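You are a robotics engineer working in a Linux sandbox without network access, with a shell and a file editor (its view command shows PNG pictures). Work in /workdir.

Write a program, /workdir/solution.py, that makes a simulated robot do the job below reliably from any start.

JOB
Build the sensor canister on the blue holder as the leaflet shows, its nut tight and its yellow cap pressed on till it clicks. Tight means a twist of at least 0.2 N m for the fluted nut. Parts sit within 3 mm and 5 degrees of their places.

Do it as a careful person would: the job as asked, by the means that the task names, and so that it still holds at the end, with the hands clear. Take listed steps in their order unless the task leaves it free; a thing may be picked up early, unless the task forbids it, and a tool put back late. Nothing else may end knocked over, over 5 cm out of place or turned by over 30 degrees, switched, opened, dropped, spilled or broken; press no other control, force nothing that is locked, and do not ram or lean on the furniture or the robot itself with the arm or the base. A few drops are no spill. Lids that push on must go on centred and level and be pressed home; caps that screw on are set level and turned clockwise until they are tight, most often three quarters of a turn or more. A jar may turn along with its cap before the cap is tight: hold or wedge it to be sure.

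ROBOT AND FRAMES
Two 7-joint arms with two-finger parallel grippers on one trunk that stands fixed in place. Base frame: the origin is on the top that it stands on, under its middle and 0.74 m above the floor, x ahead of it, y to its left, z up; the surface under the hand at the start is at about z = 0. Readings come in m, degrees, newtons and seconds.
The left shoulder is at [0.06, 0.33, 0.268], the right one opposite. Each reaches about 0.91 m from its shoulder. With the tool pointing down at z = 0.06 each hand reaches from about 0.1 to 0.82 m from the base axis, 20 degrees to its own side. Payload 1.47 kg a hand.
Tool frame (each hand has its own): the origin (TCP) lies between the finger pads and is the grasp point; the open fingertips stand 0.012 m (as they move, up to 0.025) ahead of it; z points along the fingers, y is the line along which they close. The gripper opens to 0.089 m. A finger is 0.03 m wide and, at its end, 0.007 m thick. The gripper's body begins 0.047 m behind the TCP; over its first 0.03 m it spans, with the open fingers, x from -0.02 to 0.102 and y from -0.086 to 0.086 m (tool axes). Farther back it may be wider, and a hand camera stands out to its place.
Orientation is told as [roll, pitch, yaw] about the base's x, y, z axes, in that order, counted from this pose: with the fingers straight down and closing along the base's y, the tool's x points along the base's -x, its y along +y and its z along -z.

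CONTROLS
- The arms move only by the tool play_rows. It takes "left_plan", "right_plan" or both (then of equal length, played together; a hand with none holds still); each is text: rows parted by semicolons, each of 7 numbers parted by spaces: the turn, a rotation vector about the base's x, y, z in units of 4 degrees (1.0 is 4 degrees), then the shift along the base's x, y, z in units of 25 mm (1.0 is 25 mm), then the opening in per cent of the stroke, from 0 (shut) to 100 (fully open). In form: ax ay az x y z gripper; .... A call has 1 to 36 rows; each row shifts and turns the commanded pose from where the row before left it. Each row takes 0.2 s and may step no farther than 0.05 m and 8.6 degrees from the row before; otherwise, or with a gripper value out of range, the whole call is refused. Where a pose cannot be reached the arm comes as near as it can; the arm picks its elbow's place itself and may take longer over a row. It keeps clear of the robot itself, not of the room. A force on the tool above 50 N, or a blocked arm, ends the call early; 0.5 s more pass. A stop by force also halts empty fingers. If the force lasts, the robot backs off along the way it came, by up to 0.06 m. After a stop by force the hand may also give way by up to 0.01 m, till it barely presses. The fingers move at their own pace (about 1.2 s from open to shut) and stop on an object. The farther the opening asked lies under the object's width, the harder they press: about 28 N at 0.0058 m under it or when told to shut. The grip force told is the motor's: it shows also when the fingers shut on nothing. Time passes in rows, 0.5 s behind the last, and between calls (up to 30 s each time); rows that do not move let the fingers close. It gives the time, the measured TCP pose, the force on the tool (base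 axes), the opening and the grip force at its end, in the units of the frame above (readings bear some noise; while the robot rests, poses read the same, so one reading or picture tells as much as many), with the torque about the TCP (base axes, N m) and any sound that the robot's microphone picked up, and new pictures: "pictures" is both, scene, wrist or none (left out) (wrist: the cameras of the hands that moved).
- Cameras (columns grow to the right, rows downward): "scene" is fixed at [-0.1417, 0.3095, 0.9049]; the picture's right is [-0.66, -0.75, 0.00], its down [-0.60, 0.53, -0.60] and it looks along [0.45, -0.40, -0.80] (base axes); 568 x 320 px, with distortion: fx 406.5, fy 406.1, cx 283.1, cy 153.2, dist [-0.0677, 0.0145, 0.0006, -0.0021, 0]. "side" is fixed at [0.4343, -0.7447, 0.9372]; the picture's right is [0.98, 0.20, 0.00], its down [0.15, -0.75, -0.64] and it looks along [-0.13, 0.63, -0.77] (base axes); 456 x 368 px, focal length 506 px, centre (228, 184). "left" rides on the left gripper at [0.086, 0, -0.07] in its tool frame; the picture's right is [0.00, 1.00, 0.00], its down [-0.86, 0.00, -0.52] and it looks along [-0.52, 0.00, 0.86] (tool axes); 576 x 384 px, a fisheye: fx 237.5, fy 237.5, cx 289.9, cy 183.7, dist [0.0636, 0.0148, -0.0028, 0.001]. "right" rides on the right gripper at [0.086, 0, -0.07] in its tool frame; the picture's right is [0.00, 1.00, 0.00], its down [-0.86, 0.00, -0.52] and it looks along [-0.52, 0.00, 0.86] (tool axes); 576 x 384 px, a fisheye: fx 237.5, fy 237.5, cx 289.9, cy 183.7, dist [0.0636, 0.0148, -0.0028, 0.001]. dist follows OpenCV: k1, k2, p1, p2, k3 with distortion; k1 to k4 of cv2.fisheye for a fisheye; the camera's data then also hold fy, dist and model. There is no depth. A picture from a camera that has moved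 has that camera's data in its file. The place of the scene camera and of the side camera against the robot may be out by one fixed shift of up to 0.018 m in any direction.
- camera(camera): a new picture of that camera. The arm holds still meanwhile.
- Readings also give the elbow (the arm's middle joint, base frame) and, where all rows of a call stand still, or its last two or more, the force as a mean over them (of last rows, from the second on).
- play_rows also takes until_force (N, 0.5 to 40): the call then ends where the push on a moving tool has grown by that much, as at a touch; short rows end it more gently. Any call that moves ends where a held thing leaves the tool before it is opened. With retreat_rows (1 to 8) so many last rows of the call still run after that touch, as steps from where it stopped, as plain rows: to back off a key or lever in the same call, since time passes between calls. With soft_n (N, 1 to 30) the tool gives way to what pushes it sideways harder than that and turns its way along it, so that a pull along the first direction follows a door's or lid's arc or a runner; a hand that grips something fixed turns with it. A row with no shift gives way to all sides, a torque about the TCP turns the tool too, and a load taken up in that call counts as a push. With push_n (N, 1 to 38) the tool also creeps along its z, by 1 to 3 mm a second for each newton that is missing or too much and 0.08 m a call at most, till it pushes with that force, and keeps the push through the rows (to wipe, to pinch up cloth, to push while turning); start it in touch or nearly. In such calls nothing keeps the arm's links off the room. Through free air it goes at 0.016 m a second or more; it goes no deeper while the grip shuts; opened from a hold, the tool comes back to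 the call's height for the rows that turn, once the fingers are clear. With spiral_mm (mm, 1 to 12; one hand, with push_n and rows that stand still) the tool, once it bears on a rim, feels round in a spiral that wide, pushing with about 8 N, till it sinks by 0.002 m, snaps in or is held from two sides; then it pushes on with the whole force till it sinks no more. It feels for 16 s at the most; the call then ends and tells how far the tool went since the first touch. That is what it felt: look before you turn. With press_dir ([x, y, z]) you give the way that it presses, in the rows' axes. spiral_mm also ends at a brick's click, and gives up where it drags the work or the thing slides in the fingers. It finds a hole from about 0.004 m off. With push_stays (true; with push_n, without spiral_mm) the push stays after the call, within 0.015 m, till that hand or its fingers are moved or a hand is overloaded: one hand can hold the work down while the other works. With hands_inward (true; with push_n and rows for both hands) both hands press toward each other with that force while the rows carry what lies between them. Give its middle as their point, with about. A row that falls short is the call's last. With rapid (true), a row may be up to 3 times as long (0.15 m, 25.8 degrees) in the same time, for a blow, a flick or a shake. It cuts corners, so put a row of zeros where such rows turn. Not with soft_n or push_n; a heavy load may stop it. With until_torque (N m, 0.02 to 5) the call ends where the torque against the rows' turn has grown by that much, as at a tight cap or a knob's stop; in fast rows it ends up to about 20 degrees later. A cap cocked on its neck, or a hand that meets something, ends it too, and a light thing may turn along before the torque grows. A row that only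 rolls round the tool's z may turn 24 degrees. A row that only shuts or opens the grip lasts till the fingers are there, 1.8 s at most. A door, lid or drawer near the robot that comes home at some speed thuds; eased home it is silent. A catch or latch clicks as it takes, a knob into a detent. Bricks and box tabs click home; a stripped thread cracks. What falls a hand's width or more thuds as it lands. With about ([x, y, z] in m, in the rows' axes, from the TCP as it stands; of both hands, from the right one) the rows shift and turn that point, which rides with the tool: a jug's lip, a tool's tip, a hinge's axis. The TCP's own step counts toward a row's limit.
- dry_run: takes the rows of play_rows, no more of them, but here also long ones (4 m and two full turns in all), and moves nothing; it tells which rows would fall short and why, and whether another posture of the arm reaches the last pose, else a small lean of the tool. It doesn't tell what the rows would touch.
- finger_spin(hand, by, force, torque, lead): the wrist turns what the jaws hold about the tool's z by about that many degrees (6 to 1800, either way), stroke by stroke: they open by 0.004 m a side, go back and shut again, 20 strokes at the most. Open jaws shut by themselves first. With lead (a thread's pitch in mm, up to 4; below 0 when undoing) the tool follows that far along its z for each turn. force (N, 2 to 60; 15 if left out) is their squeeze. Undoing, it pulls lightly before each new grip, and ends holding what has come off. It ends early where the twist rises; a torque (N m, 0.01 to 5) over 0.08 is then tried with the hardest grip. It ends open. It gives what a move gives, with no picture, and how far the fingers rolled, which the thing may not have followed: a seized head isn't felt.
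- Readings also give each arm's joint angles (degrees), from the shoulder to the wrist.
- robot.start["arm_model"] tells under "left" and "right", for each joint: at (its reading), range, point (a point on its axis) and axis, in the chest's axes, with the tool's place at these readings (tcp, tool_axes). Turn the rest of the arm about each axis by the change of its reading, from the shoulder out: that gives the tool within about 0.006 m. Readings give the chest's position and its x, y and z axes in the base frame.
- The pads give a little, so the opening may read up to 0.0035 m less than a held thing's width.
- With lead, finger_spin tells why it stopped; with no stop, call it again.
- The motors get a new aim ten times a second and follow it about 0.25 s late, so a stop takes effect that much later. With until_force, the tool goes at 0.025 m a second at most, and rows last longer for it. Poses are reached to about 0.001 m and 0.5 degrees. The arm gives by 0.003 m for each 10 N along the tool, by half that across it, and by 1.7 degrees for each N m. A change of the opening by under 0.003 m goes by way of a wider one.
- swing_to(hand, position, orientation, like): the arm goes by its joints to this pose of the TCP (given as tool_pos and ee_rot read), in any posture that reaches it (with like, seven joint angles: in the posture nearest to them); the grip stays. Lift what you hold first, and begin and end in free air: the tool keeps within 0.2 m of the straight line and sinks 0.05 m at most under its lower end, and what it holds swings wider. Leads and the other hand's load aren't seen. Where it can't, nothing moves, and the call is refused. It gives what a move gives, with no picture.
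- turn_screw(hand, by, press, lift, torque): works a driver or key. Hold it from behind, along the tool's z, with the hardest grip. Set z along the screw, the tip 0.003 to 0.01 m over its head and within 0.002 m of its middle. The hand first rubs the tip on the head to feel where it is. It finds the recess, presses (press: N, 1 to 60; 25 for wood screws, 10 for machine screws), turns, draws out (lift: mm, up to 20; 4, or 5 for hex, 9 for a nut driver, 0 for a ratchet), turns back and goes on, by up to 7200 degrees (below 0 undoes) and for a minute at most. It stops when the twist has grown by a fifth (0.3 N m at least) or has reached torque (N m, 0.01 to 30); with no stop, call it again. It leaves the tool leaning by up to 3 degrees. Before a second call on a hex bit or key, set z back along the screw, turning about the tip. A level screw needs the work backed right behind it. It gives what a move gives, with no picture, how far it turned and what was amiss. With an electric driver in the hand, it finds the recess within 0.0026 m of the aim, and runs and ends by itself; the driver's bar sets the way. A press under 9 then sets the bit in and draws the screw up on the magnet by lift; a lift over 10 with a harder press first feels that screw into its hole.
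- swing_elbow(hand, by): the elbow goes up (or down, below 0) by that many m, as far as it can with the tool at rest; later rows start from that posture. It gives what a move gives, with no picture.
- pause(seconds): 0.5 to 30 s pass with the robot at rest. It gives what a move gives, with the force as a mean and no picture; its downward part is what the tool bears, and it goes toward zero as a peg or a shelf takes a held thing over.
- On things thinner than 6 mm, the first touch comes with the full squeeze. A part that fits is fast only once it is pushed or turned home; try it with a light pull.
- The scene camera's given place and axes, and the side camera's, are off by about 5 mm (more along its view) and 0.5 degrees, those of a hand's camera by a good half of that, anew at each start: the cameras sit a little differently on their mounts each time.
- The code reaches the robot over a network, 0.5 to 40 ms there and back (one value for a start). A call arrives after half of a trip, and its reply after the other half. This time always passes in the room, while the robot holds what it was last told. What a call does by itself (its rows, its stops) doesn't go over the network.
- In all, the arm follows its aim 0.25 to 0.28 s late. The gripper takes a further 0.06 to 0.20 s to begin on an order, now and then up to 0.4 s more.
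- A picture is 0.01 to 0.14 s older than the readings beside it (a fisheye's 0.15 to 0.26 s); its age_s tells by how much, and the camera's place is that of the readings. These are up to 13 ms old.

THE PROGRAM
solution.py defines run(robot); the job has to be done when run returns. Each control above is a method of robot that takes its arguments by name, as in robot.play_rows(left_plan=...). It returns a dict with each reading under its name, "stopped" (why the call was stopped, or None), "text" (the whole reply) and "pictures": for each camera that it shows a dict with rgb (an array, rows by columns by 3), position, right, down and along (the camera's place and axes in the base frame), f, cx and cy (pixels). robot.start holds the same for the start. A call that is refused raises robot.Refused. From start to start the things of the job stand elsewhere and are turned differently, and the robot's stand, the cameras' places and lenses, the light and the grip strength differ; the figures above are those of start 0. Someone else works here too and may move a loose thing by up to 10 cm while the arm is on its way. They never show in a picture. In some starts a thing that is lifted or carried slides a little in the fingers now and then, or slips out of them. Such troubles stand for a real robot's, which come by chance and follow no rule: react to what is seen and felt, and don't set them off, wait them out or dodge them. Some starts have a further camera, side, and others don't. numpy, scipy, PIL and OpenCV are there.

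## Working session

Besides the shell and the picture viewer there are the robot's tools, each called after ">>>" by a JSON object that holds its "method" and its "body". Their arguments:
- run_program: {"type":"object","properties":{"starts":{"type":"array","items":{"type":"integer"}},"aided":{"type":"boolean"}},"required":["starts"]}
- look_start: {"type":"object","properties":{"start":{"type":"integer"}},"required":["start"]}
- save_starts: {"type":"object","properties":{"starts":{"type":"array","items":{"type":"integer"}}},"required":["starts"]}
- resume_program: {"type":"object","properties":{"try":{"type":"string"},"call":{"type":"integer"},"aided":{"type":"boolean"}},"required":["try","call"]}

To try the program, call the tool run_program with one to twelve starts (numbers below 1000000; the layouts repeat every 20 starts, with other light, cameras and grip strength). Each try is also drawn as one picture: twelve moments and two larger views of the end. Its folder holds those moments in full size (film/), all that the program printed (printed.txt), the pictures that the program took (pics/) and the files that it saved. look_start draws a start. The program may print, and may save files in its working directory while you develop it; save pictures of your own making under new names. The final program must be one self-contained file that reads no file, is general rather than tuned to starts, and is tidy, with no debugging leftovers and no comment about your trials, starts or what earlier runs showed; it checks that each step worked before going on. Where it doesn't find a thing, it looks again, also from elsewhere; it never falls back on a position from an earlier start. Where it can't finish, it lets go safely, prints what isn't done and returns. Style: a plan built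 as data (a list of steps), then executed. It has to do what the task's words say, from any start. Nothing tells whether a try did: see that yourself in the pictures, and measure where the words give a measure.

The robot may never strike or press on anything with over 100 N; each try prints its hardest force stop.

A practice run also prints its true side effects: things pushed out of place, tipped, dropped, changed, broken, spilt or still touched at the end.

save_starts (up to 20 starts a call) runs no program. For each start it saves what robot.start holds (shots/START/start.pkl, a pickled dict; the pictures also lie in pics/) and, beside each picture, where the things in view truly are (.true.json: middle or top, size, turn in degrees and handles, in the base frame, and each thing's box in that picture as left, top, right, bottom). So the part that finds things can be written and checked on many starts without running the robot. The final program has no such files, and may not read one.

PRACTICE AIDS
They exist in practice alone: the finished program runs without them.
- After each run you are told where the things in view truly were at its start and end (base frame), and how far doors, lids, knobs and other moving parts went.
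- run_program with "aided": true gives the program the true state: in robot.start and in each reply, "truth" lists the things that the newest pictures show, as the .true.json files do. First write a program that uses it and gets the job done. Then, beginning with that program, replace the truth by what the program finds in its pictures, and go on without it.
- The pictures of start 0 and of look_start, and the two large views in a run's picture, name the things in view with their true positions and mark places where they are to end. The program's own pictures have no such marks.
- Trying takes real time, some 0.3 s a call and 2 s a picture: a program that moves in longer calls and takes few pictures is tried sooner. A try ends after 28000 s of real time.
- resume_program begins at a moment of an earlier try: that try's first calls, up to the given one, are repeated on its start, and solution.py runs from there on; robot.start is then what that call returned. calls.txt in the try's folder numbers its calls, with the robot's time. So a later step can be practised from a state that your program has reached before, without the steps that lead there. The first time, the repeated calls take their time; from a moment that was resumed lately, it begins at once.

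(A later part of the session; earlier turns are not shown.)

```bash
cd /workdir && ls && wc -l src/*.py && cat src/d_find.py
```

```text
build.sh
pics
runs
shots
solution.py
src
src_v1
src_v2a
src_v2b
start0
tmp
  140 src/a_base.py
  199 src/b_view.py
  216 src/c_things.py
  306 src/d_find.py
  184 src/e_arm.py
   59 src/f_space.py
  101 src/g_scene.py
  274 src/h_pilot.py
  364 src/i_job.py
 1843 total


# ---------------------------------------------------------------- finding things

def work_area(step, z=0.0):
    return grid(np.arange(-0.05, 0.8, step), np.arange(-0.8, 0.55, step), [z])[:, :, 0]


def colour_votes(views, points, test):
    """Share of the views in which the colour at each point passes the test."""
    seen = np.array([v.shows(points) for v in views])
    passed = np.array([test(v.colours(points)) for v in views])
    return (passed & seen).sum(0) / (seen.sum(0) + 0.5)


def sight_fingers(views):
    """Shifts one camera's mount until the open fingers appear where they are."""
    views, lens = [v.unmasked() for v in views], views[0].lens
    for reach, step in ((9, 1.0), (1, 0.25)):
        steps = np.arange(-reach, reach + step / 2, step)
        errors = grid(steps, steps, steps).reshape(-1, 3)
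        score = sum(edge_support(v, finger_edges(v.tool, None), -errors * MM @ (v.tool @ CAMERA_MOUNT).R.T, 0.3)[0]
                    for v in views[:2])
        lens.correct(lens.error + np.r_[errors[score.argmax()], 0, 0, 0])


def calibrate(views, landmarks):
    """Fits the cameras' mounts to the open fingers and to landmarks (edge model, pose). Returns their poses."""
    lenses = list(dict.fromkeys(v.lens for v in views))
    spread = np.r_[np.tile([5, 5, 5, 0.5, 0.5, 0.5], len(lenses)), np.tile([20, 20, 5], len(landmarks))]
    x = np.concatenate([lens.error for lens in lenses] + [np.zeros(3 * len(landmarks))])

    def poses_of(y):
        for k, lens in enumerate(lenses):
            lens.correct(y[6 * k:6 * k + 6])
        return [Pose(pose.p + vec(dx, dy, 0) * MM, about_z(yaw) @ pose.R)
                for (_, pose), (dx, dy, yaw) in zip(landmarks, y[6 * len(lenses):].reshape(-1, 3))]

    for reach in (3, 1.5, 1.5):
        poses, sightings = poses_of(x), []
        for view in views:
            shapes = [model(pose, view.camera.p) for (model, _), pose in zip(landmarks, poses)]
            fingers = finger_edges(view.tool, None)
            found = zip(nearest_edges(view, join(*shapes), reach), nearest_edges(view.unmasked(), fingers, reach))
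            sightings.append((view, [pose.local(e.points) for pose, e in zip(poses, shapes)], fingers.points,
                              *map(np.concatenate, found)))

        def misses(y):
            at, parts = poses_of(y), [y / spread]
            for view, local_points, finger_points, uv, normals, weights in sightings:
                points = np.concatenate([pose.world(p) for pose, p in zip(at, local_points)] + [finger_points])
                parts.append(((view.project(points) - uv) * normals).sum(1) * weights)
            return np.concatenate(parts)

        x = least_squares(misses, x, loss='soft_l1', f_scale=0.3, x_scale=spread, max_nfev=8).x
    return poses_of(x)


def coloured_patch(views, test, z, width):
    """Middle of the square of this width on the level z that shows most of a colour, and that share."""
    points = work_area(0.005, z)
    votes = ndimage.uniform_filter(colour_votes(views, points, test) ** 2, int(width / 0.005))
    return points[votes >= 0.9 * votes.max()].mean(0), votes.max()


def find_holder(views):
    """The holder's pose, its x pointing away from the robot, or None."""
    middle, share = coloured_patch(views, is_holder_blue, HOLDER_TOP, 0.065)
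    near = best_views(views, middle, 3)
    if share < 0.2 or not near:
        return None
    pose = best_pose(near, holder_edges, Pose.upright(*middle[:2]), range(-72, 108, 6), 0.016, 0.002)
    return pose if match(near, holder_edges, pose)[0] > 0.35 else None


def find_rack(views, holder):
    """The pose of the rack with its six staves, or None."""
    middle, _ = coloured_patch(views, is_stave_red, 0.09, 0.15)
    near = best_views(views, middle, 4)
    if not near:
        return None
    pose = best_pose(near, rack_edges, Pose.upright(*middle[:2], 0, holder.yaw), (0, 90), 0.045, 0.003)
    return pose if match(near, rack_edges, pose)[0] > 0.25 else None


def find_leaflet(views, holder):
    """The pose of the leaflet that stands behind the holder, or None."""
    def lower_edge(pose, eye):
        return moved(line([0, -0.15, 0], [0, 0.15, 0], 30), pose)

    def slide(model, pose, axis, distances):
        shifts = np.outer(distances, pose.R[:, axis])
        scores = match(views, model, pose, shifts)
        return pose.shifted(shifts[scores.argmax()]), scores.max()

    pose, _ = max((slide(lower_edge, holder @ Pose.upright(0, 0, 0, yaw), 0, np.arange(0.07, 0.3, 0.0015))
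                   for yaw in np.arange(-15, 15.1, 0.75)), key=lambda trial: trial[1])
    pose, _ = slide(leaflet_edges, pose, 1, np.arange(-0.25, 0.25, 0.0015))
    pose = best_pose(views, leaflet_edges, pose, [0], 0, 1)
    return pose if match(views, leaflet_edges, pose)[0] > 0.3 else None


def bare_table(view):
    """Mask of the pixels that show the empty table."""
    image = np.log(cv2.GaussianBlur(view.image, (0, 0), 1.0))
    slope = np.hypot(cv2.Sobel(image, -1, 1, 0), cv2.Sobel(image, -1, 0, 1)).max(-1) / 8
    tint = cv2.blur(np.ptp(cv2.blur(image, (3, 3)), axis=-1), (3, 3))
    regions, count = ndimage.label(ndimage.binary_erosion((slope < 0.03) & (tint < 0.08) & (view.open > 0)))
    sizes = np.bincount(regions.ravel())
    sizes[0] = 0
    return ndimage.binary_dilation(regions == sizes.argmax()).astype(np.uint8)


def clutter_heights(views, cells, levels):
    """How high things may stand on each cell: up to the first level that a sight of the bare table crosses."""
    masks = [bare_table(v) for v in views]
    heights, hidden = np.zeros(len(cells)), np.arange(len(cells))
    for level, above in zip(levels, levels[1:]):
        points = cells[hidden] + UP * level
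        hidden = hidden[sum(sample(mask, v.project(points), cv2.INTER_NEAREST) for v, mask in zip(views, masks)) == 0]
        heights[hidden] = above
    return heights


def top_view(views, low, high, z, step=0.0015):
    """The views' colours on the level z between two corners, the sharpest view counting most."""
    shape = np.ceil((high - low) / step / 8).astype(int) * 8
    coarse = grid(*(low[k] + (np.arange(0, shape[k], 8) + 3.5) * step for k in (0, 1)), [z])[:, :, 0]
    total, weight = np.zeros((*shape, 3), np.float32), np.full((*shape, 1), 1e-9, np.float32)
    for view in views:
        sight = view.camera.p - coarse
        sharpness = np.maximum(sight[..., 2], 0) / np.linalg.norm(sight, axis=-1) ** 3
        uv, w = (cv2.resize(a.astype(np.float32), tuple(shape[::-1])) for a in (view.project(coarse), sharpness ** 4))
        w = (w * sample(cv2.erode(view.open, None).astype(np.float32), uv))[..., None]
        total += w * sample(view.image, uv)
        weight += w
    return np.log(total / weight + 1e-3)


def edge_directions(log_image, faint):
    """The doubled direction of the edge at each pixel: complex numbers, short where the edge is faint."""
    gradient = cv2.Sobel(log_image, -1, 0, 1) / 8 + 1j * cv2.Sobel(log_image, -1, 1, 0) / 8
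    return (gradient ** 2).sum(-1) / ((np.abs(gradient) ** 2).sum(-1) + faint)


def peaks(score, spacing, least, count):
    """Indices of the highest peaks of a map."""
    cells = np.argwhere((score == ndimage.maximum_filter(score, spacing)) & (score > least))
    return cells[np.argsort(-score[tuple(cells.T)])[:count]]


def round_spots(views, kind, low, high, count, step=0.0015):
    """Places whose top view shows a rim of the kind's size around its colour, best first."""
    image = top_view(views, low, high, kind.body[2], step)
    direction, radius = edge_directions(image, 0.002), kind.radius / step
    z = grid(*[np.arange(-int(radius) - 3, int(radius) + 4)] * 2) @ [1, 1j]
    band = np.exp(-0.5 * (np.abs(z) - radius) ** 2)
    rim = band / band.sum() * unit(z[..., None].view(float)).view(complex)[..., 0] ** 2
    score = sum(cv2.filter2D(np.float32(part(direction)), -1, np.float32(part(rim))) for part in (np.real, np.imag))
    inside = np.float32((np.abs(z) < radius) & (np.abs(z) >= BORE / step))
    score *= np.sqrt(cv2.filter2D(np.float32(kind.has_colour(image)), -1, inside / inside.sum()).clip(0))
    return [Pose.upright(*(low + cell * step)) for cell in peaks(score, 11, 0.15, count)]


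def coarseness(view, point):
    sight = view.camera.p - point
    return np.linalg.norm(sight) ** 3 / max(sight[2], 1e-3)


def best_views(views, point, count):
    """Those views that show the point from near and from above."""
    return sorted((view for view in views if view.shows(point)), key=lambda view: coarseness(view, point))[:count]


def likeness(views, kind, pose):
    """How well (up to 1) the pictures agree with a part of this kind at this pose."""
    face = pose.world(kind.face())
    return match(views, kind.edges, pose)[0] * min(1.0, 1.5 * colour_votes(views, face, kind.has_colour).mean())


def presence(view, kind, pose):
    """A rating that passes 0.45 where a part is at the pose expected for it, even in the hand's shadow."""
    return match([view], kind.edges, pose)[0] + 0.3 * colour_votes([view], pose.world(kind.face()), kind.has_colour).mean()


def find_standing(views, kind, low, high):
    """Candidates (likeness, pose) for round parts of this kind that stand on the table between two corners."""
    found = []
    for pose in round_spots(views, kind, low, high, 5):
        near = best_views(views, pose.p + UP * kind.body[2], 4)
        if near:
            pose = best_pose(near, kind.edges, pose, range(0, 60, 5) if kind is FOOT else [0], 0.003, 0.001)
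            found.append((likeness(near, kind, pose), pose))
    return found


def resting(kind, rotation, place):
    """The pose in which a part of this orientation has its middle over the place and its lowest point on it."""
    lowest = (np.vstack(kind.blocks()) @ rotation[2]).min()
    return Pose(place - (*(rotation @ kind.middle)[:2], lowest), rotation)


def body_spots(views, kind, places, count):
    """Of a grid of places, those over which the views show the body of a round part, flat or on its side."""
    def body_edges(pose, eye):
        return moved(in_sight(drum_edges(*kind.body, pose.local(eye)), pose.local(eye), [kind.body]), pose)

    fields = [edge_directions(np.log(view.image), 0.001) * view.open for view in views]
    fields = [cv2.GaussianBlur(np.float32(np.dstack([field.real, field.imag])), (0, 0), 0.8) for field in fields]
    colour = ndimage.uniform_filter(colour_votes(views, places + UP * kind.radius / 2, kind.has_colour), 5)
    likely, score = (colour > 0.25) & (places[..., 2] < 0.03), np.zeros(colour.shape)
    tiles = grid(*map(np.arange, colour.shape)) // 32 @ [1000, 1]
    for tile in np.unique(tiles[likely]):
        cells = likely & (tiles == tile)
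        centre = places[cells].mean(0)
        near = sorted(zip(views, fields), key=lambda pair: coarseness(pair[0], centre))[:4]
        for rotation in [leaning(0, 0), leaning(0, 180)] + [leaning(yaw, 90) for yaw in range(0, 180, 12)]:
            borne, total = 0, 5
            for view, field in near:
                edges = body_edges(resting(kind, rotation, centre), view.camera.p)
                normals = view.edges_in_picture(edges.points, edges.tangents)[1] @ [1, 1j]
                found = sample(field, view.project(edges.points + (places[cells] - centre)[:, None])) @ [1, 1j]
                borne, total = borne + (found / normals ** 2).real @ edges.weights, total + edges.weights.sum()
            score[cells] = np.maximum(score[cells], borne / total)
    return places[tuple(peaks(score, 7, 0.4 * score.max(), count).T)]


def resting_pose(views, kind, place):
    """The pose of a round part that rests in some way about this place."""
    def likeliest(poses):
        return sorted(poses, key=lambda pose: -evidence(views, kind.edges, pose))

    poses = [best_shift(views, kind.edges, resting(kind, rotation, place), 0.003, 0.0015)[0] for rotation in kind.rests()]
    return likeliest([fit_freely(views, kind.edges, pose, pose.world(kind.middle), 0.3, 1) for pose in likeliest(poses)[:5]])[0]


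def find_resting(views, kind, places):
    """Candidates (likeness, pose) for round parts of this kind that rest in any way on a grid of places."""
    found = []
    for place in body_spots(views, kind, places, 6):
        near = best_views(views, place, 4)
        if near:
            pose = resting_pose(near, kind, place)
            found.append((likeness(near, kind, pose), pose))
    return found


def red_lumps(views, low, high, count):
    """Points of the largest lumps that the views agree to be of the staves' colour."""
    step = max(0.003, (high - low).max() / 250)
    points = grid(*(np.arange(a, b, step) for a, b in zip([*low, step], [*high, 0.11])))
    solid, seen = np.ones(points.shape[:3], bool), np.zeros(points.shape[:3], int)
    for view in views:
        coloured = STAVE.has_colour(np.log(view.image))
        verdict = sample(view.open * np.uint8(2 - coloured), view.project(points[solid]), cv2.INTER_NEAREST)
        seen[solid] += verdict == 1
        solid[solid] = verdict < 2
    solid &= seen >= 2
    labels = ndimage.label(ndimage.binary_dilation(solid, iterations=3))[0] * solid
    sizes = np.bincount(labels.ravel())[1:]
    return [points[labels == index + 1] for index in np.argsort(-sizes)[:count] if sizes[index] > 15]


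def pads_in_front(views, pose):
    """Whether a stave at this pose has its dark pads on the side of its x."""
    frontal = np.array([unit(pose.local(view.camera.p) - STAVE.middle)[0] for view in views])
    dark = np.array([1 - STAVE.has_colour(view.colours(pose.world(STAVE_PADS))).mean() for view in views])
    return (dark - 0.5) @ frontal ** 3 > 0


def find_fallen_staves(views, low, high):
    """Candidates (likeness, pose) for staves that rest in any way between two corners."""
    found = []
    for lump in red_lumps(views, low, high, 5):
        middle = lump.mean(0)
        near, axis = best_views(views, middle, 3), np.linalg.svd(lump - middle, full_matrices=False)[2][0]
        axis *= np.copysign(1, axis[2])
        rotations = [leaning(bearing(axis), np.degrees(np.arccos(axis[2]))) @ about_z(roll) for roll in range(0, 360, 15)]
        trials = [best_shift(near, STAVE.edges, Pose(middle - rotation @ STAVE.middle, rotation), 0.006, 0.002,
                             np.arange(-0.012, 0.0061, 0.002)) for rotation in rotations]
        for pose, _ in sorted(trials, key=lambda trial: -trial[1])[:4]:
            pose = fit_freely(near, STAVE.edges, pose, middle, 5, 10)
            if not pads_in_front(near, pose):
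                pose = fit_freely(near, STAVE.edges, pose @ Pose.upright(0, 0, 0, 180), middle, 5, 10)
            found.append((likeness(near, STAVE, pose), pose))
    return found


def find_racked(views, rack):
    """Candidates (likeness, pose) for staves in the rack's slots, in which they may lean."""
    def upper_edges(pose, eye):
        return STAVE.edges(pose, eye, 0.02)

    found = []
    for slot in rack_slots(rack):
        leaning = [slot.turned(slot.R[:, 1] * lean, slot.p) for lean in range(-10, 11)]
        found.append((max(best_shift(views, upper_edges, pose, 0.002, 0.001)[1]
                          * colour_votes(views, pose.world(STAVE.face()), STAVE.has_colour).mean() for pose in leaning), slot))
    return found


def fit_held_stave(view, pose):
    """The pose of a stave that hangs from the fingers, corrected for how it sits and leans between them."""
    def pose_of(x):
        return pose.turned(pose.R[:, 1] * x[1], pose.world(UP * 0.09)).shifted((pose.R[:, 0] * x[0] + UP * x[2]) * MM)
    return pose_of(fit_edges([view], STAVE.edges, pose_of, vec(1, 1, 3), (3, 1.5)) * (1, 1, 0))
```

```bash
cd /workdir && cat src/a_base.py src/b_view.py src/c_things.py
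```

```text
"""Builds the sensor canister on its holder with two arms and their hand cameras.

Lengths are in metres and angles in degrees unless a name says otherwise.
"""
import re
from collections import namedtuple
from contextlib import contextmanager, suppress
from copy import copy
from functools import lru_cache
from itertools import product

import cv2
import numpy as np
from scipy import ndimage
from scipy.optimize import least_squares
from scipy.spatial.transform import Rotation

cv2.setNumThreads(1)

MM = 1e-3
UP = np.array([0.0, 0.0, 1.0])
FINGERS_DOWN = np.diag([-1.0, 1.0, -1.0])


class Trouble(Exception):
    """A step cannot be finished."""


# ---------------------------------------------------------------- geometry

def vec(*values):
    return np.array(values, float)


def unit(v):
    return v / (np.linalg.norm(v, axis=-1, keepdims=True) + 1e-12)


def turn(rotvec):
    return cv2.Rodrigues(np.radians(np.asarray(rotvec, float)))[0]


def turn_between(a, b):
    """Rotation vector that takes orientation a to b."""
    return Rotation.from_matrix(b @ a.T).as_rotvec(degrees=True)


def about_z(angle):
    return turn([0, 0, angle])


def leaning(yaw, lean):
    return about_z(yaw) @ turn([0, lean, 0])


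def attitude(yaw, tilt=0.0):
    """Tool orientation; a positive tilt lifts the camera's side."""
    return leaning(yaw, tilt) @ FINGERS_DOWN


def wrap(angle, period=360.0):
    return (angle + period / 2) % period - period / 2


def bearing(v):
    return np.degrees(np.arctan2(v[1], v[0]))


def flat_distance(a, b):
    return np.linalg.norm((np.asarray(a) - b)[..., :2], axis=-1)


def grid(*axes):
    return np.stack(np.meshgrid(*axes, indexing='ij'), -1)


class Pose(namedtuple('Pose', 'p R')):
    """Place and orientation of a frame."""

    @staticmethod
    def upright(x, y, z=0.0, yaw=0.0):
        return Pose(vec(x, y, z), about_z(yaw))

    @property
    def yaw(self):
        return bearing(self.R[:, 0])

    @property
    def lean(self):
        return np.degrees(np.arccos(np.clip(self.R[2, 2], -1, 1)))

    def world(self, points):
        return np.asarray(points) @ self.R.T + self.p

    def local(self, points):
        return (np.asarray(points) - self.p) @ self.R

    def shifted(self, offset):
        return Pose(self.p + offset, self.R)

    def turned(self, rotvec, pivot):
        rotation = turn(rotvec)
        return Pose(pivot + rotation @ (self.p - pivot), rotation @ self.R)

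    def inverse(self):
        return Pose(-self.p @ self.R, self.R.T)

    def __matmul__(self, other):
        return Pose(self.world(other.p), self.R @ other.R)


# ---------------------------------------------------------------- the hand's shape

def tip_reach(gap):
    """How far the fingertips stand ahead of the TCP at this opening."""
    return 0.0252 - 0.059 + np.sqrt(0.059 ** 2 - ((gap - 0.015) / 2) ** 2)


def hand_boxes(gap):
    """The hand as boxes (lowest corner, highest corner) in the tool frame."""
    g, tip = gap / 2 / MM, tip_reach(gap) / MM
    elbow = 57 + 0.75 * g
    finger = [(-15, g, tip - 41, 15, g + 7, tip),
              (-9, g, tip - 41, 9, g + 14, tip - 10),
              (-11, g - 2, tip - 56, 11, g + 24, tip - 38),
              (-9, 0, -75, 9, (g + 24 + elbow) / 2, tip - 52),
              (-9, 0, -85, 9, elbow, tip - 62)]
    other = [(x0, -y1, z0, x1, -y0, z1) for x0, y0, z0, x1, y1, z1 in finger]
    body = [(-29, -55, -85, 29, 55, -47),
            (-38, -55, -155, 38, 55, -85),
            (-61, -18, -126, -30, 18, -79),
            (30, -12, -135, 85, 12, -90),
            (76, -16, -77, 103, 16, -64),
            (71, -16, -104, 113, 16, -77)]
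    return np.array(finger + other + body).reshape(-1, 2, 3) * MM


def box_corners(boxes):
    pick = grid(*[[0, 1]] * 3).reshape(8, 3)
    return boxes[:, :1] + pick * (boxes[:, 1:] - boxes[:, :1])


# ---------------------------------------------------------------- pictures

CAMERA_MOUNT = Pose(vec(0.086, 0, -0.07), turn([0, -31.2, 0]) @ about_z(90))


class Lens:
    """A hand camera: its fisheye model and its mount, which calibration corrects."""

    def __init__(self, picture):
        self.focal = vec(picture['f'], picture['fy'])
        self.centre = vec(picture['cx'], picture['cy'])
        self.dist = np.asarray(picture['dist'], float)
        self.correct(np.zeros(6))

    def correct(self, error):
        self.error = np.array(error)
        self.mount = CAMERA_MOUNT @ Pose(self.error[:3] * MM, turn(self.error[3:]))

    def project(self, points):
        radial = np.hypot(points[..., 0], points[..., 1]) + 1e-9
        angle = np.minimum(np.arctan2(radial, points[..., 2]), 1.5)
        a2, k = angle * angle, self.dist
        scale = angle * (1 + a2 * (k[0] + a2 * (k[1] + a2 * (k[2] + a2 * k[3])))) / radial
        return points[..., :2] * scale[..., None] * self.focal + self.centre


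def sample(image, uv, interpolation=cv2.INTER_LINEAR):
    """Values of the image at pixel places of any shape; zero outside it."""
    flat = uv.reshape(-1, 2).astype(np.float32)
    padded = np.pad(flat, ((0, 256 - len(flat) % 256), (0, 0))).reshape(-1, 256, 2)
    values = cv2.remap(image, padded, None, interpolation)
    return values.reshape(-1, *image.shape[2:])[:len(flat)].reshape(uv.shape[:-1] + image.shape[2:])


class View:
    """One hand picture, scaled so that the table is white."""

    def __init__(self, lens, rgb, tool, gap):
        self.lens, self.tool, self.gap = lens, tool, gap
        self.image = cv2.GaussianBlur(rgb.astype(np.float32) + 12, (0, 0), 0.6)
        self.open = np.zeros(rgb.shape[:2], np.uint8)
        cv2.circle(self.open, tuple(int(c) for c in lens.centre), rgb.shape[1] // 2 - 8, 1, -1)
        self.open[:2] = self.open[-2:] = 0
        self.field = self.open.copy()
        for corners in box_corners(hand_boxes(gap))[:11]:
            self.hide(tool.world(corners), 7)
        table = grid(np.arange(0.1, 0.55, 0.01), np.arange(-0.55, 0.35, 0.01), [0.0]).reshape(-1, 3)
        table = sample(self.image, self.project(table[self.shows(table)]))
        self.image /= np.median(table if len(table) > 100 else self.image[self.open > 0], 0)

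    @property
    def camera(self):
        return self.tool @ self.lens.mount

    def project(self, points):
        return self.lens.project(self.camera.local(points))

    def unmasked(self):
        """The same view with the hand not masked."""
        twin = copy(self)
        twin.open = self.field.copy()
        return twin

    def without(self, blocks):
        """The same view with these convex blocks masked."""
        twin = copy(self)
        twin.open = self.open.copy()
        for points in blocks:
            twin.hide(points, 2)
        return twin

    def hide(self, points, margin=3):
        """Masks what the convex hull of these points covers."""
        hull = cv2.convexHull(self.project(points).reshape(-1, 2).round().astype(np.int32))
        cv2.fillConvexPoly(self.open, hull, 0)
        cv2.polylines(self.open, [hull], True, 0, 2 * margin)

    def shows(self, points):
        return sample(self.open, self.project(points), cv2.INTER_NEAREST) > 0

    def colours(self, points):
        """Logarithms of red, green and blue."""
        return np.log(sample(self.image, self.project(points)) + 1e-3)

    def edges_in_picture(self, points, tangents):
        """Pixel places of edge points, and normals that point to the right of the edges' run."""
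        uv = self.project(points)
        run = unit(self.project(points + 1e-4 * tangents) - uv)
        return uv, np.stack([-run[..., 1], run[..., 0]], -1)

    def contrast(self, uv, normals):
        """The colour step across edges, and the brightness there."""
        a, b = sample(self.image, uv + 0.75 * normals), sample(self.image, uv - 0.75 * normals)
        return np.sqrt(((a - b) ** 2).mean(-1)), (a + b).mean(-1) / 2 + 0.02


# ---------------------------------------------------------------- fitting edge models

Edges = namedtuple('Edges', 'points tangents weights')


def join(*edges):
    return Edges(*(np.concatenate(field) for field in zip(*edges)))


def line(a, b, count, weight=1.0):
    a, b = np.asarray(a, float), np.asarray(b, float)
    return Edges(np.linspace(a, b, count), np.tile(unit(b - a), (count, 1)), np.full(count, weight))


def circle(radius, z, count=36, weight=1.0):
    a = np.arange(count) * 2 * np.pi / count
    c, s, zero = np.cos(a), np.sin(a), np.zeros(count)
    return Edges(np.c_[radius * c, radius * s, zero + z], np.c_[-s, c, zero], zero + weight)


def moved(edges, pose):
    return Edges(pose.world(edges.points), edges.tangents @ pose.R.T, edges.weights)


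def edge_support(view, edges, shifts=np.zeros((1, 3)), faint=0.05):
    """For each shift of the model: the weight of edges that the picture bears out, and of those in view."""
    uv, normals = view.edges_in_picture(edges.points + shifts[:, None], edges.tangents)
    across, level = view.contrast(uv, normals)
    along, _ = view.contrast(uv, normals[..., ::-1] * (1, -1))
    weights = edges.weights * sample(view.open, uv, cv2.INTER_NEAREST)
    borne = (across ** 2 - along ** 2) / (across ** 2 + along ** 2 + (faint * level) ** 2)
    return (borne * weights).sum(1), weights.sum(1)


def match(views, model, pose, shifts=np.zeros((1, 3))):
    """Share (up to 1) of the model's edges found at the pose, for each shift of it."""
    borne, seen = sum(np.array(edge_support(v, model(pose, v.camera.p), shifts)) for v in views)
    return borne / (seen + 5)


def evidence(views, model, pose):
    """The weight of the model's edges that are found less that of the missing ones: to tell models apart."""
    borne, seen = sum(np.array(edge_support(v, model(pose, v.camera.p))) for v in views)
    return float(borne[0] - 0.4 * seen[0])


def best_shift(views, model, pose, reach, step, heights=(0.0,)):
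    steps = np.arange(-reach, reach + step / 2, step)
    shifts = grid(steps, steps, heights).reshape(-1, 3)
    scores = match(views, model, pose, shifts)
    return pose.shifted(shifts[scores.argmax()]), scores.max()


def nearest_edges(view, edges, reach):
    """The strongest colour step within reach (pixels) of each edge point: place, normal, weight."""
    uv, normals = view.edges_in_picture(edges.points, edges.tangents)
    offsets = np.arange(-reach - 0.5, reach + 0.51, 0.5)
    strength, level = view.contrast(uv[:, None] + offsets[:, None] * normals[:, None], normals[:, None])
    peak = (strength[:, 1:-1] >= strength[:, :-2]) & (strength[:, 1:-1] >= strength[:, 2:])
    rating = peak * np.sqrt(strength[:, 1:-1]) * np.exp(-0.5 * (offsets[1:-1] / reach) ** 2)
    rows, best = np.arange(len(uv)), rating.argmax(1) + 1
    before, top, after = (strength[rows, best + k] for k in (-1, 0, 1))
    offset = offsets[best] + 0.25 * np.clip((before - after) / (before - 2 * top + after - 1e-9), -2, 2)
    weights = edges.weights * (rating.max(1) > 0) * top ** 2 / (top ** 2 + (0.06 * level[rows, best]) ** 2)
    return uv + offset[:, None] * normals, normals, weights * sample(view.open, uv, cv2.INTER_NEAREST)


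def fit_edges(views, model, pose_of, spread, reaches=(2.5, 1.5)):
    """Adjusts the parameters of pose_of, from zero, until the model's edges lie on those of the pictures."""
    x = np.zeros(len(spread))
    for reach in reaches:
        pose = pose_of(x)
        shapes = [model(pose, v.camera.p) for v in views]
        found = [nearest_edges(v, e, reach) for v, e in zip(views, shapes)]
        points = [pose.local(e.points) for e in shapes]

        def misses(y):
            at = pose_of(y)
            return np.concatenate([((v.project(at.world(p)) - uv) * normals).sum(1) * weights
                                   for v, p, (uv, normals, weights) in zip(views, points, found)]
                                  + [0.3 * y / spread])

        x = least_squares(misses, x, loss='cauchy', f_scale=0.4, x_scale=spread, max_nfev=15).x
    return x


def best_pose(views, model, pose, yaws, reach, step):
    """Shifts and turns the pose over the table to where the model fits best."""
    pose, _ = max((best_shift(views, model, pose.turned(UP * yaw, pose.p), reach, step) for yaw in yaws),
                  key=lambda trial: trial[1])

    def pose_of(x):
        return pose.turned(UP * x[2], pose.p).shifted(vec(x[0], x[1], 0) * MM)
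    return pose_of(fit_edges(views, model, pose_of, vec(5, 5, 5)))


def fit_freely(views, model, pose, pivot, height_mm, lean):
    """Refines all six freedoms of the pose, whose height and lean are known to about so much."""
    def pose_of(x):
        return pose.turned(x[3:], pivot).shifted(x[:3] * MM)
    return pose_of(fit_edges(views, model, pose_of, vec(5, 5, height_mm, lean, lean, 10), (4, 2.5, 1.5)))


# ---------------------------------------------------------------- what things look like

BEVEL = 0.0008
HOLDER_HALF = vec(0.040, 0.045)
HOLDER_TOP = 0.0138


def block(low, high):
    return box_corners(np.array([[low, high]], float))[0]


def drum(radius, bottom, top):
    return np.vstack([circle(radius, z, 24).points for z in (bottom, top)])


def holder_edges(pose, eye):
    """The holder's outline: top edges on the far sides, bottom edges on the near ones."""
    x, y = HOLDER_HALF
    sides = [((x, -0.033), (x, 0.033), 20), ((0.030, y), (0.016, y), 6), ((-0.016, y), (-0.030, y), 6)]
    local_eye, edges = pose.local(eye), []
    for sign in (1, -1):
        for a, b, count in sides:
            a, b = sign * vec(*a), sign * vec(*b)
            near = (local_eye[:2] - a) @ vec(b[1] - a[1], a[0] - b[0]) > 0
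            z = BEVEL if near else HOLDER_TOP
            edges.append(line([*a, z], [*b, z], count, 0.4 if near else 1.0))
    return moved(join(*edges), pose)


def drum_edges(radius, bottom, top, eye):
    """Edges of a cylinder along z as seen from eye: its outline, and the near rim where that stands apart."""
    rim = circle(radius - BEVEL / 4, 0, 36 if radius > 0.005 else 12)
    sight = eye - rim.points - UP * (bottom + top) / 2
    side_pixels = 237 * (top - bottom) * (sight * rim.points)[:, :2].sum(1) / radius / (sight ** 2).sum(1)
    near, apart, edges = side_pixels > 0, side_pixels > 4, []
    for z, inward in ((bottom, 1), (top, -1)):
        if (z - eye[2]) * inward > 0:
            edges.append(Edges(rim.points + UP * z, rim.tangents, np.where(near, 0.7 * apart, 1.0)))
        else:
            edges.append(Edges(rim.points + UP * (z + inward * BEVEL), rim.tangents, near * (0.15 + 0.35 * apart)))
    if side_pixels.max() > 8:
        opening = np.degrees(np.arccos(radius / np.hypot(*eye[:2])))
        for angle in bearing(eye) + vec(-opening, opening):
            foot = about_z(angle) @ vec(radius, 0, 0)
            edges.append(line(foot + UP * (bottom + 0.002), foot + UP * (top - 0.002), 2 + int((top - bottom) / 0.006)))
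    return join(*edges)


def in_sight(edges, eye, drums):
    """Those edges that none of the drums hides from eye."""
    rays = edges.points[:, None] + unit(eye - edges.points)[:, None] * np.geomspace(0.0015, 0.06, 14)[:, None]
    radial, z, seen = np.hypot(rays[..., 0], rays[..., 1]), rays[..., 2], edges.weights > 0
    for radius, bottom, top in drums:
        seen &= ~((radial < radius - BEVEL) & (z > bottom + BEVEL / 2) & (z < top - BEVEL / 2)).any(1)
    return Edges(*(field[seen] for field in edges))


class Coloured:
    """The test for a part's colour: its tint (warm, green) and its range of brightness against the table's."""

    def has_colour(self, c):
        warm, green = c[..., 0] - c[..., 2], c[..., 1] - (c[..., 0] + c[..., 2]) / 2
        slack = 0.13 + 0.35 * np.hypot(*self.tint)
        low, high = self.brightness
        return ((np.hypot(warm - self.tint[0], 1.6 * (green - self.tint[1])) < slack)
                & (low < c.mean(-1)) & (c.mean(-1) < high))


class Round(Coloured, namedtuple('Round', 'name drums tint brightness width pinch under', defaults=[None])):
    """A round part: its drums (radius, bottom, top) from below, its colour, and its width at the height where
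    the fingertips pinch it. If its ends differ, fingertips that come from its underside pinch it up to under."""

    @property
    def body(self):
        return max(self.drums)

    @property
    def radius(self):
        return self.body[0]

    @property
    def height(self):
        return self.drums[-1][2]

    @property
    def middle(self):
        return UP * np.mean(self.body[1:])

    def marks(self, eye):
        """Edges on the end that faces eye."""
        if eye[2] > 0:
            return circle(BORE, self.height, 16, float(self is not CAP))
        return join(circle(BORE, 0, 16), circle(self.radius - 0.0025, 0, 36, float(self is LID)))

    def edges(self, pose, eye):
        eye = pose.local(eye)
        edges = join(self.marks(eye), *(drum_edges(*size, eye) for size in self.drums))
        return moved(in_sight(edges, eye, self.drums), pose)

    def blocks(self):
        return [drum(*size) for size in self.drums]

    def face(self):
        """Points at which the part shows its colour."""
        radius, _, top = self.drums[-1]
        return circle((radius + BORE) / 2, top, 16).points

    def rests(self):
        """Orientations in which the part may come to rest."""
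        ends = (0, 180) if self.under else (0,)
        return ([leaning(0, lean) for lean in ends] + [leaning(yaw, 90) for yaw in range(0, 180 * len(ends), 12)]
                + [leaning(yaw, lean + 20) for lean in ends for yaw in range(0, 360, 30)])


class Foot(Round):
    """The foot: a drum with six slots, the first on its x axis, and the rod."""

    def marks(self, eye):
        arc = circle(0.030, FOOT_TOP, 60)
        slot = join(line([0.0214, -0.009, FOOT_TOP], [0.0214, 0.009, FOOT_TOP], 5),
                    Edges(*(field[[-3, -1, 1, 3]] for field in arc)),
                    *(line([0.0235, y, FOOT_TOP], [0.026, y, FOOT_TOP], 2) for y in (-0.0118, 0.0118)))
        return join(*(moved(slot, Pose.upright(0, 0, 0, yaw)) for yaw in range(0, 360, 60)))

    def blocks(self):
        return [drum(0.0175, 0, 0.008), drum(*self.body)] + [
            drum(ROD_RADIUS, z, min(z + 0.02, ROD_LENGTH)) for z in np.arange(FOOT_TOP, ROD_LENGTH, 0.02)]

    def face(self):
        return circle(0.013, FOOT_TOP, 16).points

    def rests(self):
        return ([about_z(yaw) for yaw in range(0, 60, 10)]
                + [leaning(yaw, lean) for lean in (15, 90, 103) for yaw in range(0, 360, 6)])


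class Stave(Coloured, namedtuple('Stave', 'name height tint brightness width pinch')):
    """A stave: its origin is at its lower end and its pads face its x."""

    def edges(self, pose, eye, sunk=0.0):
        """Its outline and the creases at its ends, but for so much of its lower end."""
        eye, corners = pose.local(eye), np.c_[STAVE_SECTION, np.zeros(len(STAVE_SECTION))]
        following, edges = np.roll(corners, -1, 0), []
        facing = np.cross(eye - corners, following - corners)[:, 2] > 0
        ends = [(self.height, eye[2] > self.height)] + [(0, eye[2] < 0)] * (not sunk)
        for a, b, seen, seen_before in zip(corners, following, facing, np.roll(facing, 1)):
            count = 2 + int(np.linalg.norm(b - a) / 0.007)
            edges += [line(0.8 * a + 0.2 * b + UP * z, 0.2 * a + 0.8 * b + UP * z, count, 0.3 if seen == end_seen else 1)
                      for z, end_seen in ends if seen or end_seen]
            if seen != seen_before:
                edges.append(line(a + UP * (sunk + 0.005), a + UP * (self.height - 0.005), 10))
        return moved(join(*edges), pose)

    def blocks(self):
        half = vec(self.width, STAVE_WIDTH, 0) / 2
        return [block(UP * z - half, UP * (z + 0.02) + half) for z in np.arange(5) * 0.02]

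    def face(self):
        return grid([0.0], [-0.005, 0, 0.005], [0.087, 0.091, 0.095]).reshape(-1, 3)

    @property
    def middle(self):
        return UP * self.height / 2


BORE, FOOT_TOP, ROD_RADIUS, ROD_LENGTH = 0.0045, 0.028, 0.004, 0.157
FOOT = Foot('foot', [(0.033, 0.008, FOOT_TOP), (ROD_RADIUS, FOOT_TOP, ROD_LENGTH)], (0, 0), (-0.5, 1.0), 0.008, 0.105)
DISC = Round('ballast disc', [(0.018, 0, 0.012)], (1.15, 0.33), (-1.2, 0.5), 0.036, 0.002)
SPACER = Round('spacer', [(0.012, 0, 0.010)], (0.05, 0), (-0.15, 1.0), 0.024, 0.002)
BATTERY = Round('battery', [(0.018, 0, 0.014)], (-0.8, -0.07), (-1.2, 0.3), 0.036, 0.002)
BOARD = Round('logger board', [(0.019, 0, 0.003), (0.012, 0.003, 0.012)], (-0.1, 0.37), (-1.3, 0), 0.024, 0.0045, 0.006)
LID = Round('lid', [(0.033, 0, 0.010), (0.014, 0.010, 0.023)], (0, 0), (-0.5, 1.0), 0.028, 0.0125, 0.011)
NUT = Round('nut', [(0.009, 0, 0.004), (0.0128, 0.004, 0.016)], (0, 0), (-1.8, -0.3), 0.0256, 0.002, 0.0095)
CAP = Round('cap', [(0.009, 0, 0.016)], (0.85, 0.28), (-0.9, 0.5), 0.018, 0.002, 0.007)
STAVE = Stave('stave', 0.1, (0.9, -0.37), (-1.8, 0.3), 0.007, 0.076)

STAVE_WIDTH = 0.021
STAVE_PADS = grid([0.0], [-0.002, 0.002], [0.028, 0.05, 0.072]).reshape(-1, 3)
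STAVE_SECTION = vec((-3.5, -10.4), (1.5, -10.4), (3.3, 0), (1.5, 10.4), (-3.5, 10.4)) * MM
RACK_PLACES = grid([-0.03, 0.03], [-0.055, 0, 0.055], [0.004]).reshape(-1, 3)
RACK_BLOCKS = [block((-0.049, -0.081, 0), (0.049, 0.081, 0.018)), block((-0.013, -0.104, 0), (0.013, 0.104, 0.008))]
HOLDER_BLOCKS = [block((-0.040, -0.045, 0), (0.040, 0.045, 0.014)), block((-0.012, -0.067, 0), (0.012, 0.067, 0.008))]
LEAFLET_WIDTH, LEAFLET_SLOPE = 0.42, vec(0.1855, 0, 0.265)


def rack_slots(rack):
    return [rack @ Pose.upright(*place, 180) for place in RACK_PLACES]


def rack_edges(pose, eye):
    return join(*(STAVE.edges(slot, eye, 0.02) for slot in rack_slots(pose)))


def leaflet_edges(pose, eye):
    """The sheet's outline; its origin is the middle of its lower edge and it leans along its x."""
    side = vec(0, LEAFLET_WIDTH / 2, 0)
    return moved(join(line(-0.95 * side, 0.95 * side, 30),
                      *(line(s * side, s * side + LEAFLET_SLOPE, 20) for s in (1, -1))), pose)


def finger_edges(tool, eye):
    """Outline of the fully open fingers, as the hand's own camera sees it."""
    strokes = [((12, 45.05, 12.2), (-11, 45.6, 12.2), 10), ((-15, 44.7, 7), (-15, 44.7, -21), 12),
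               ((15, 48, 10.1), (15, 51, 10.1), 5), ((15, 52.05, 8), (15, 52.05, 1), 5)]
    return moved(join(*(line(vec(*a) * (MM, s * MM, MM), vec(*b) * (MM, s * MM, MM), count)
                        for a, b, count in strokes for s in (1, -1))), tool)


def is_holder_blue(c):
    return (c[..., 2] - c[..., 0] > 0.15) & (c[..., 2] - c[..., 1] < 0.35) & (c[..., 0] < -0.15)


def is_stave_red(c):
    return (c[..., 0] - c[..., 1] > 0.35) & (c[..., 1] - c[..., 2] < 0.25)
```

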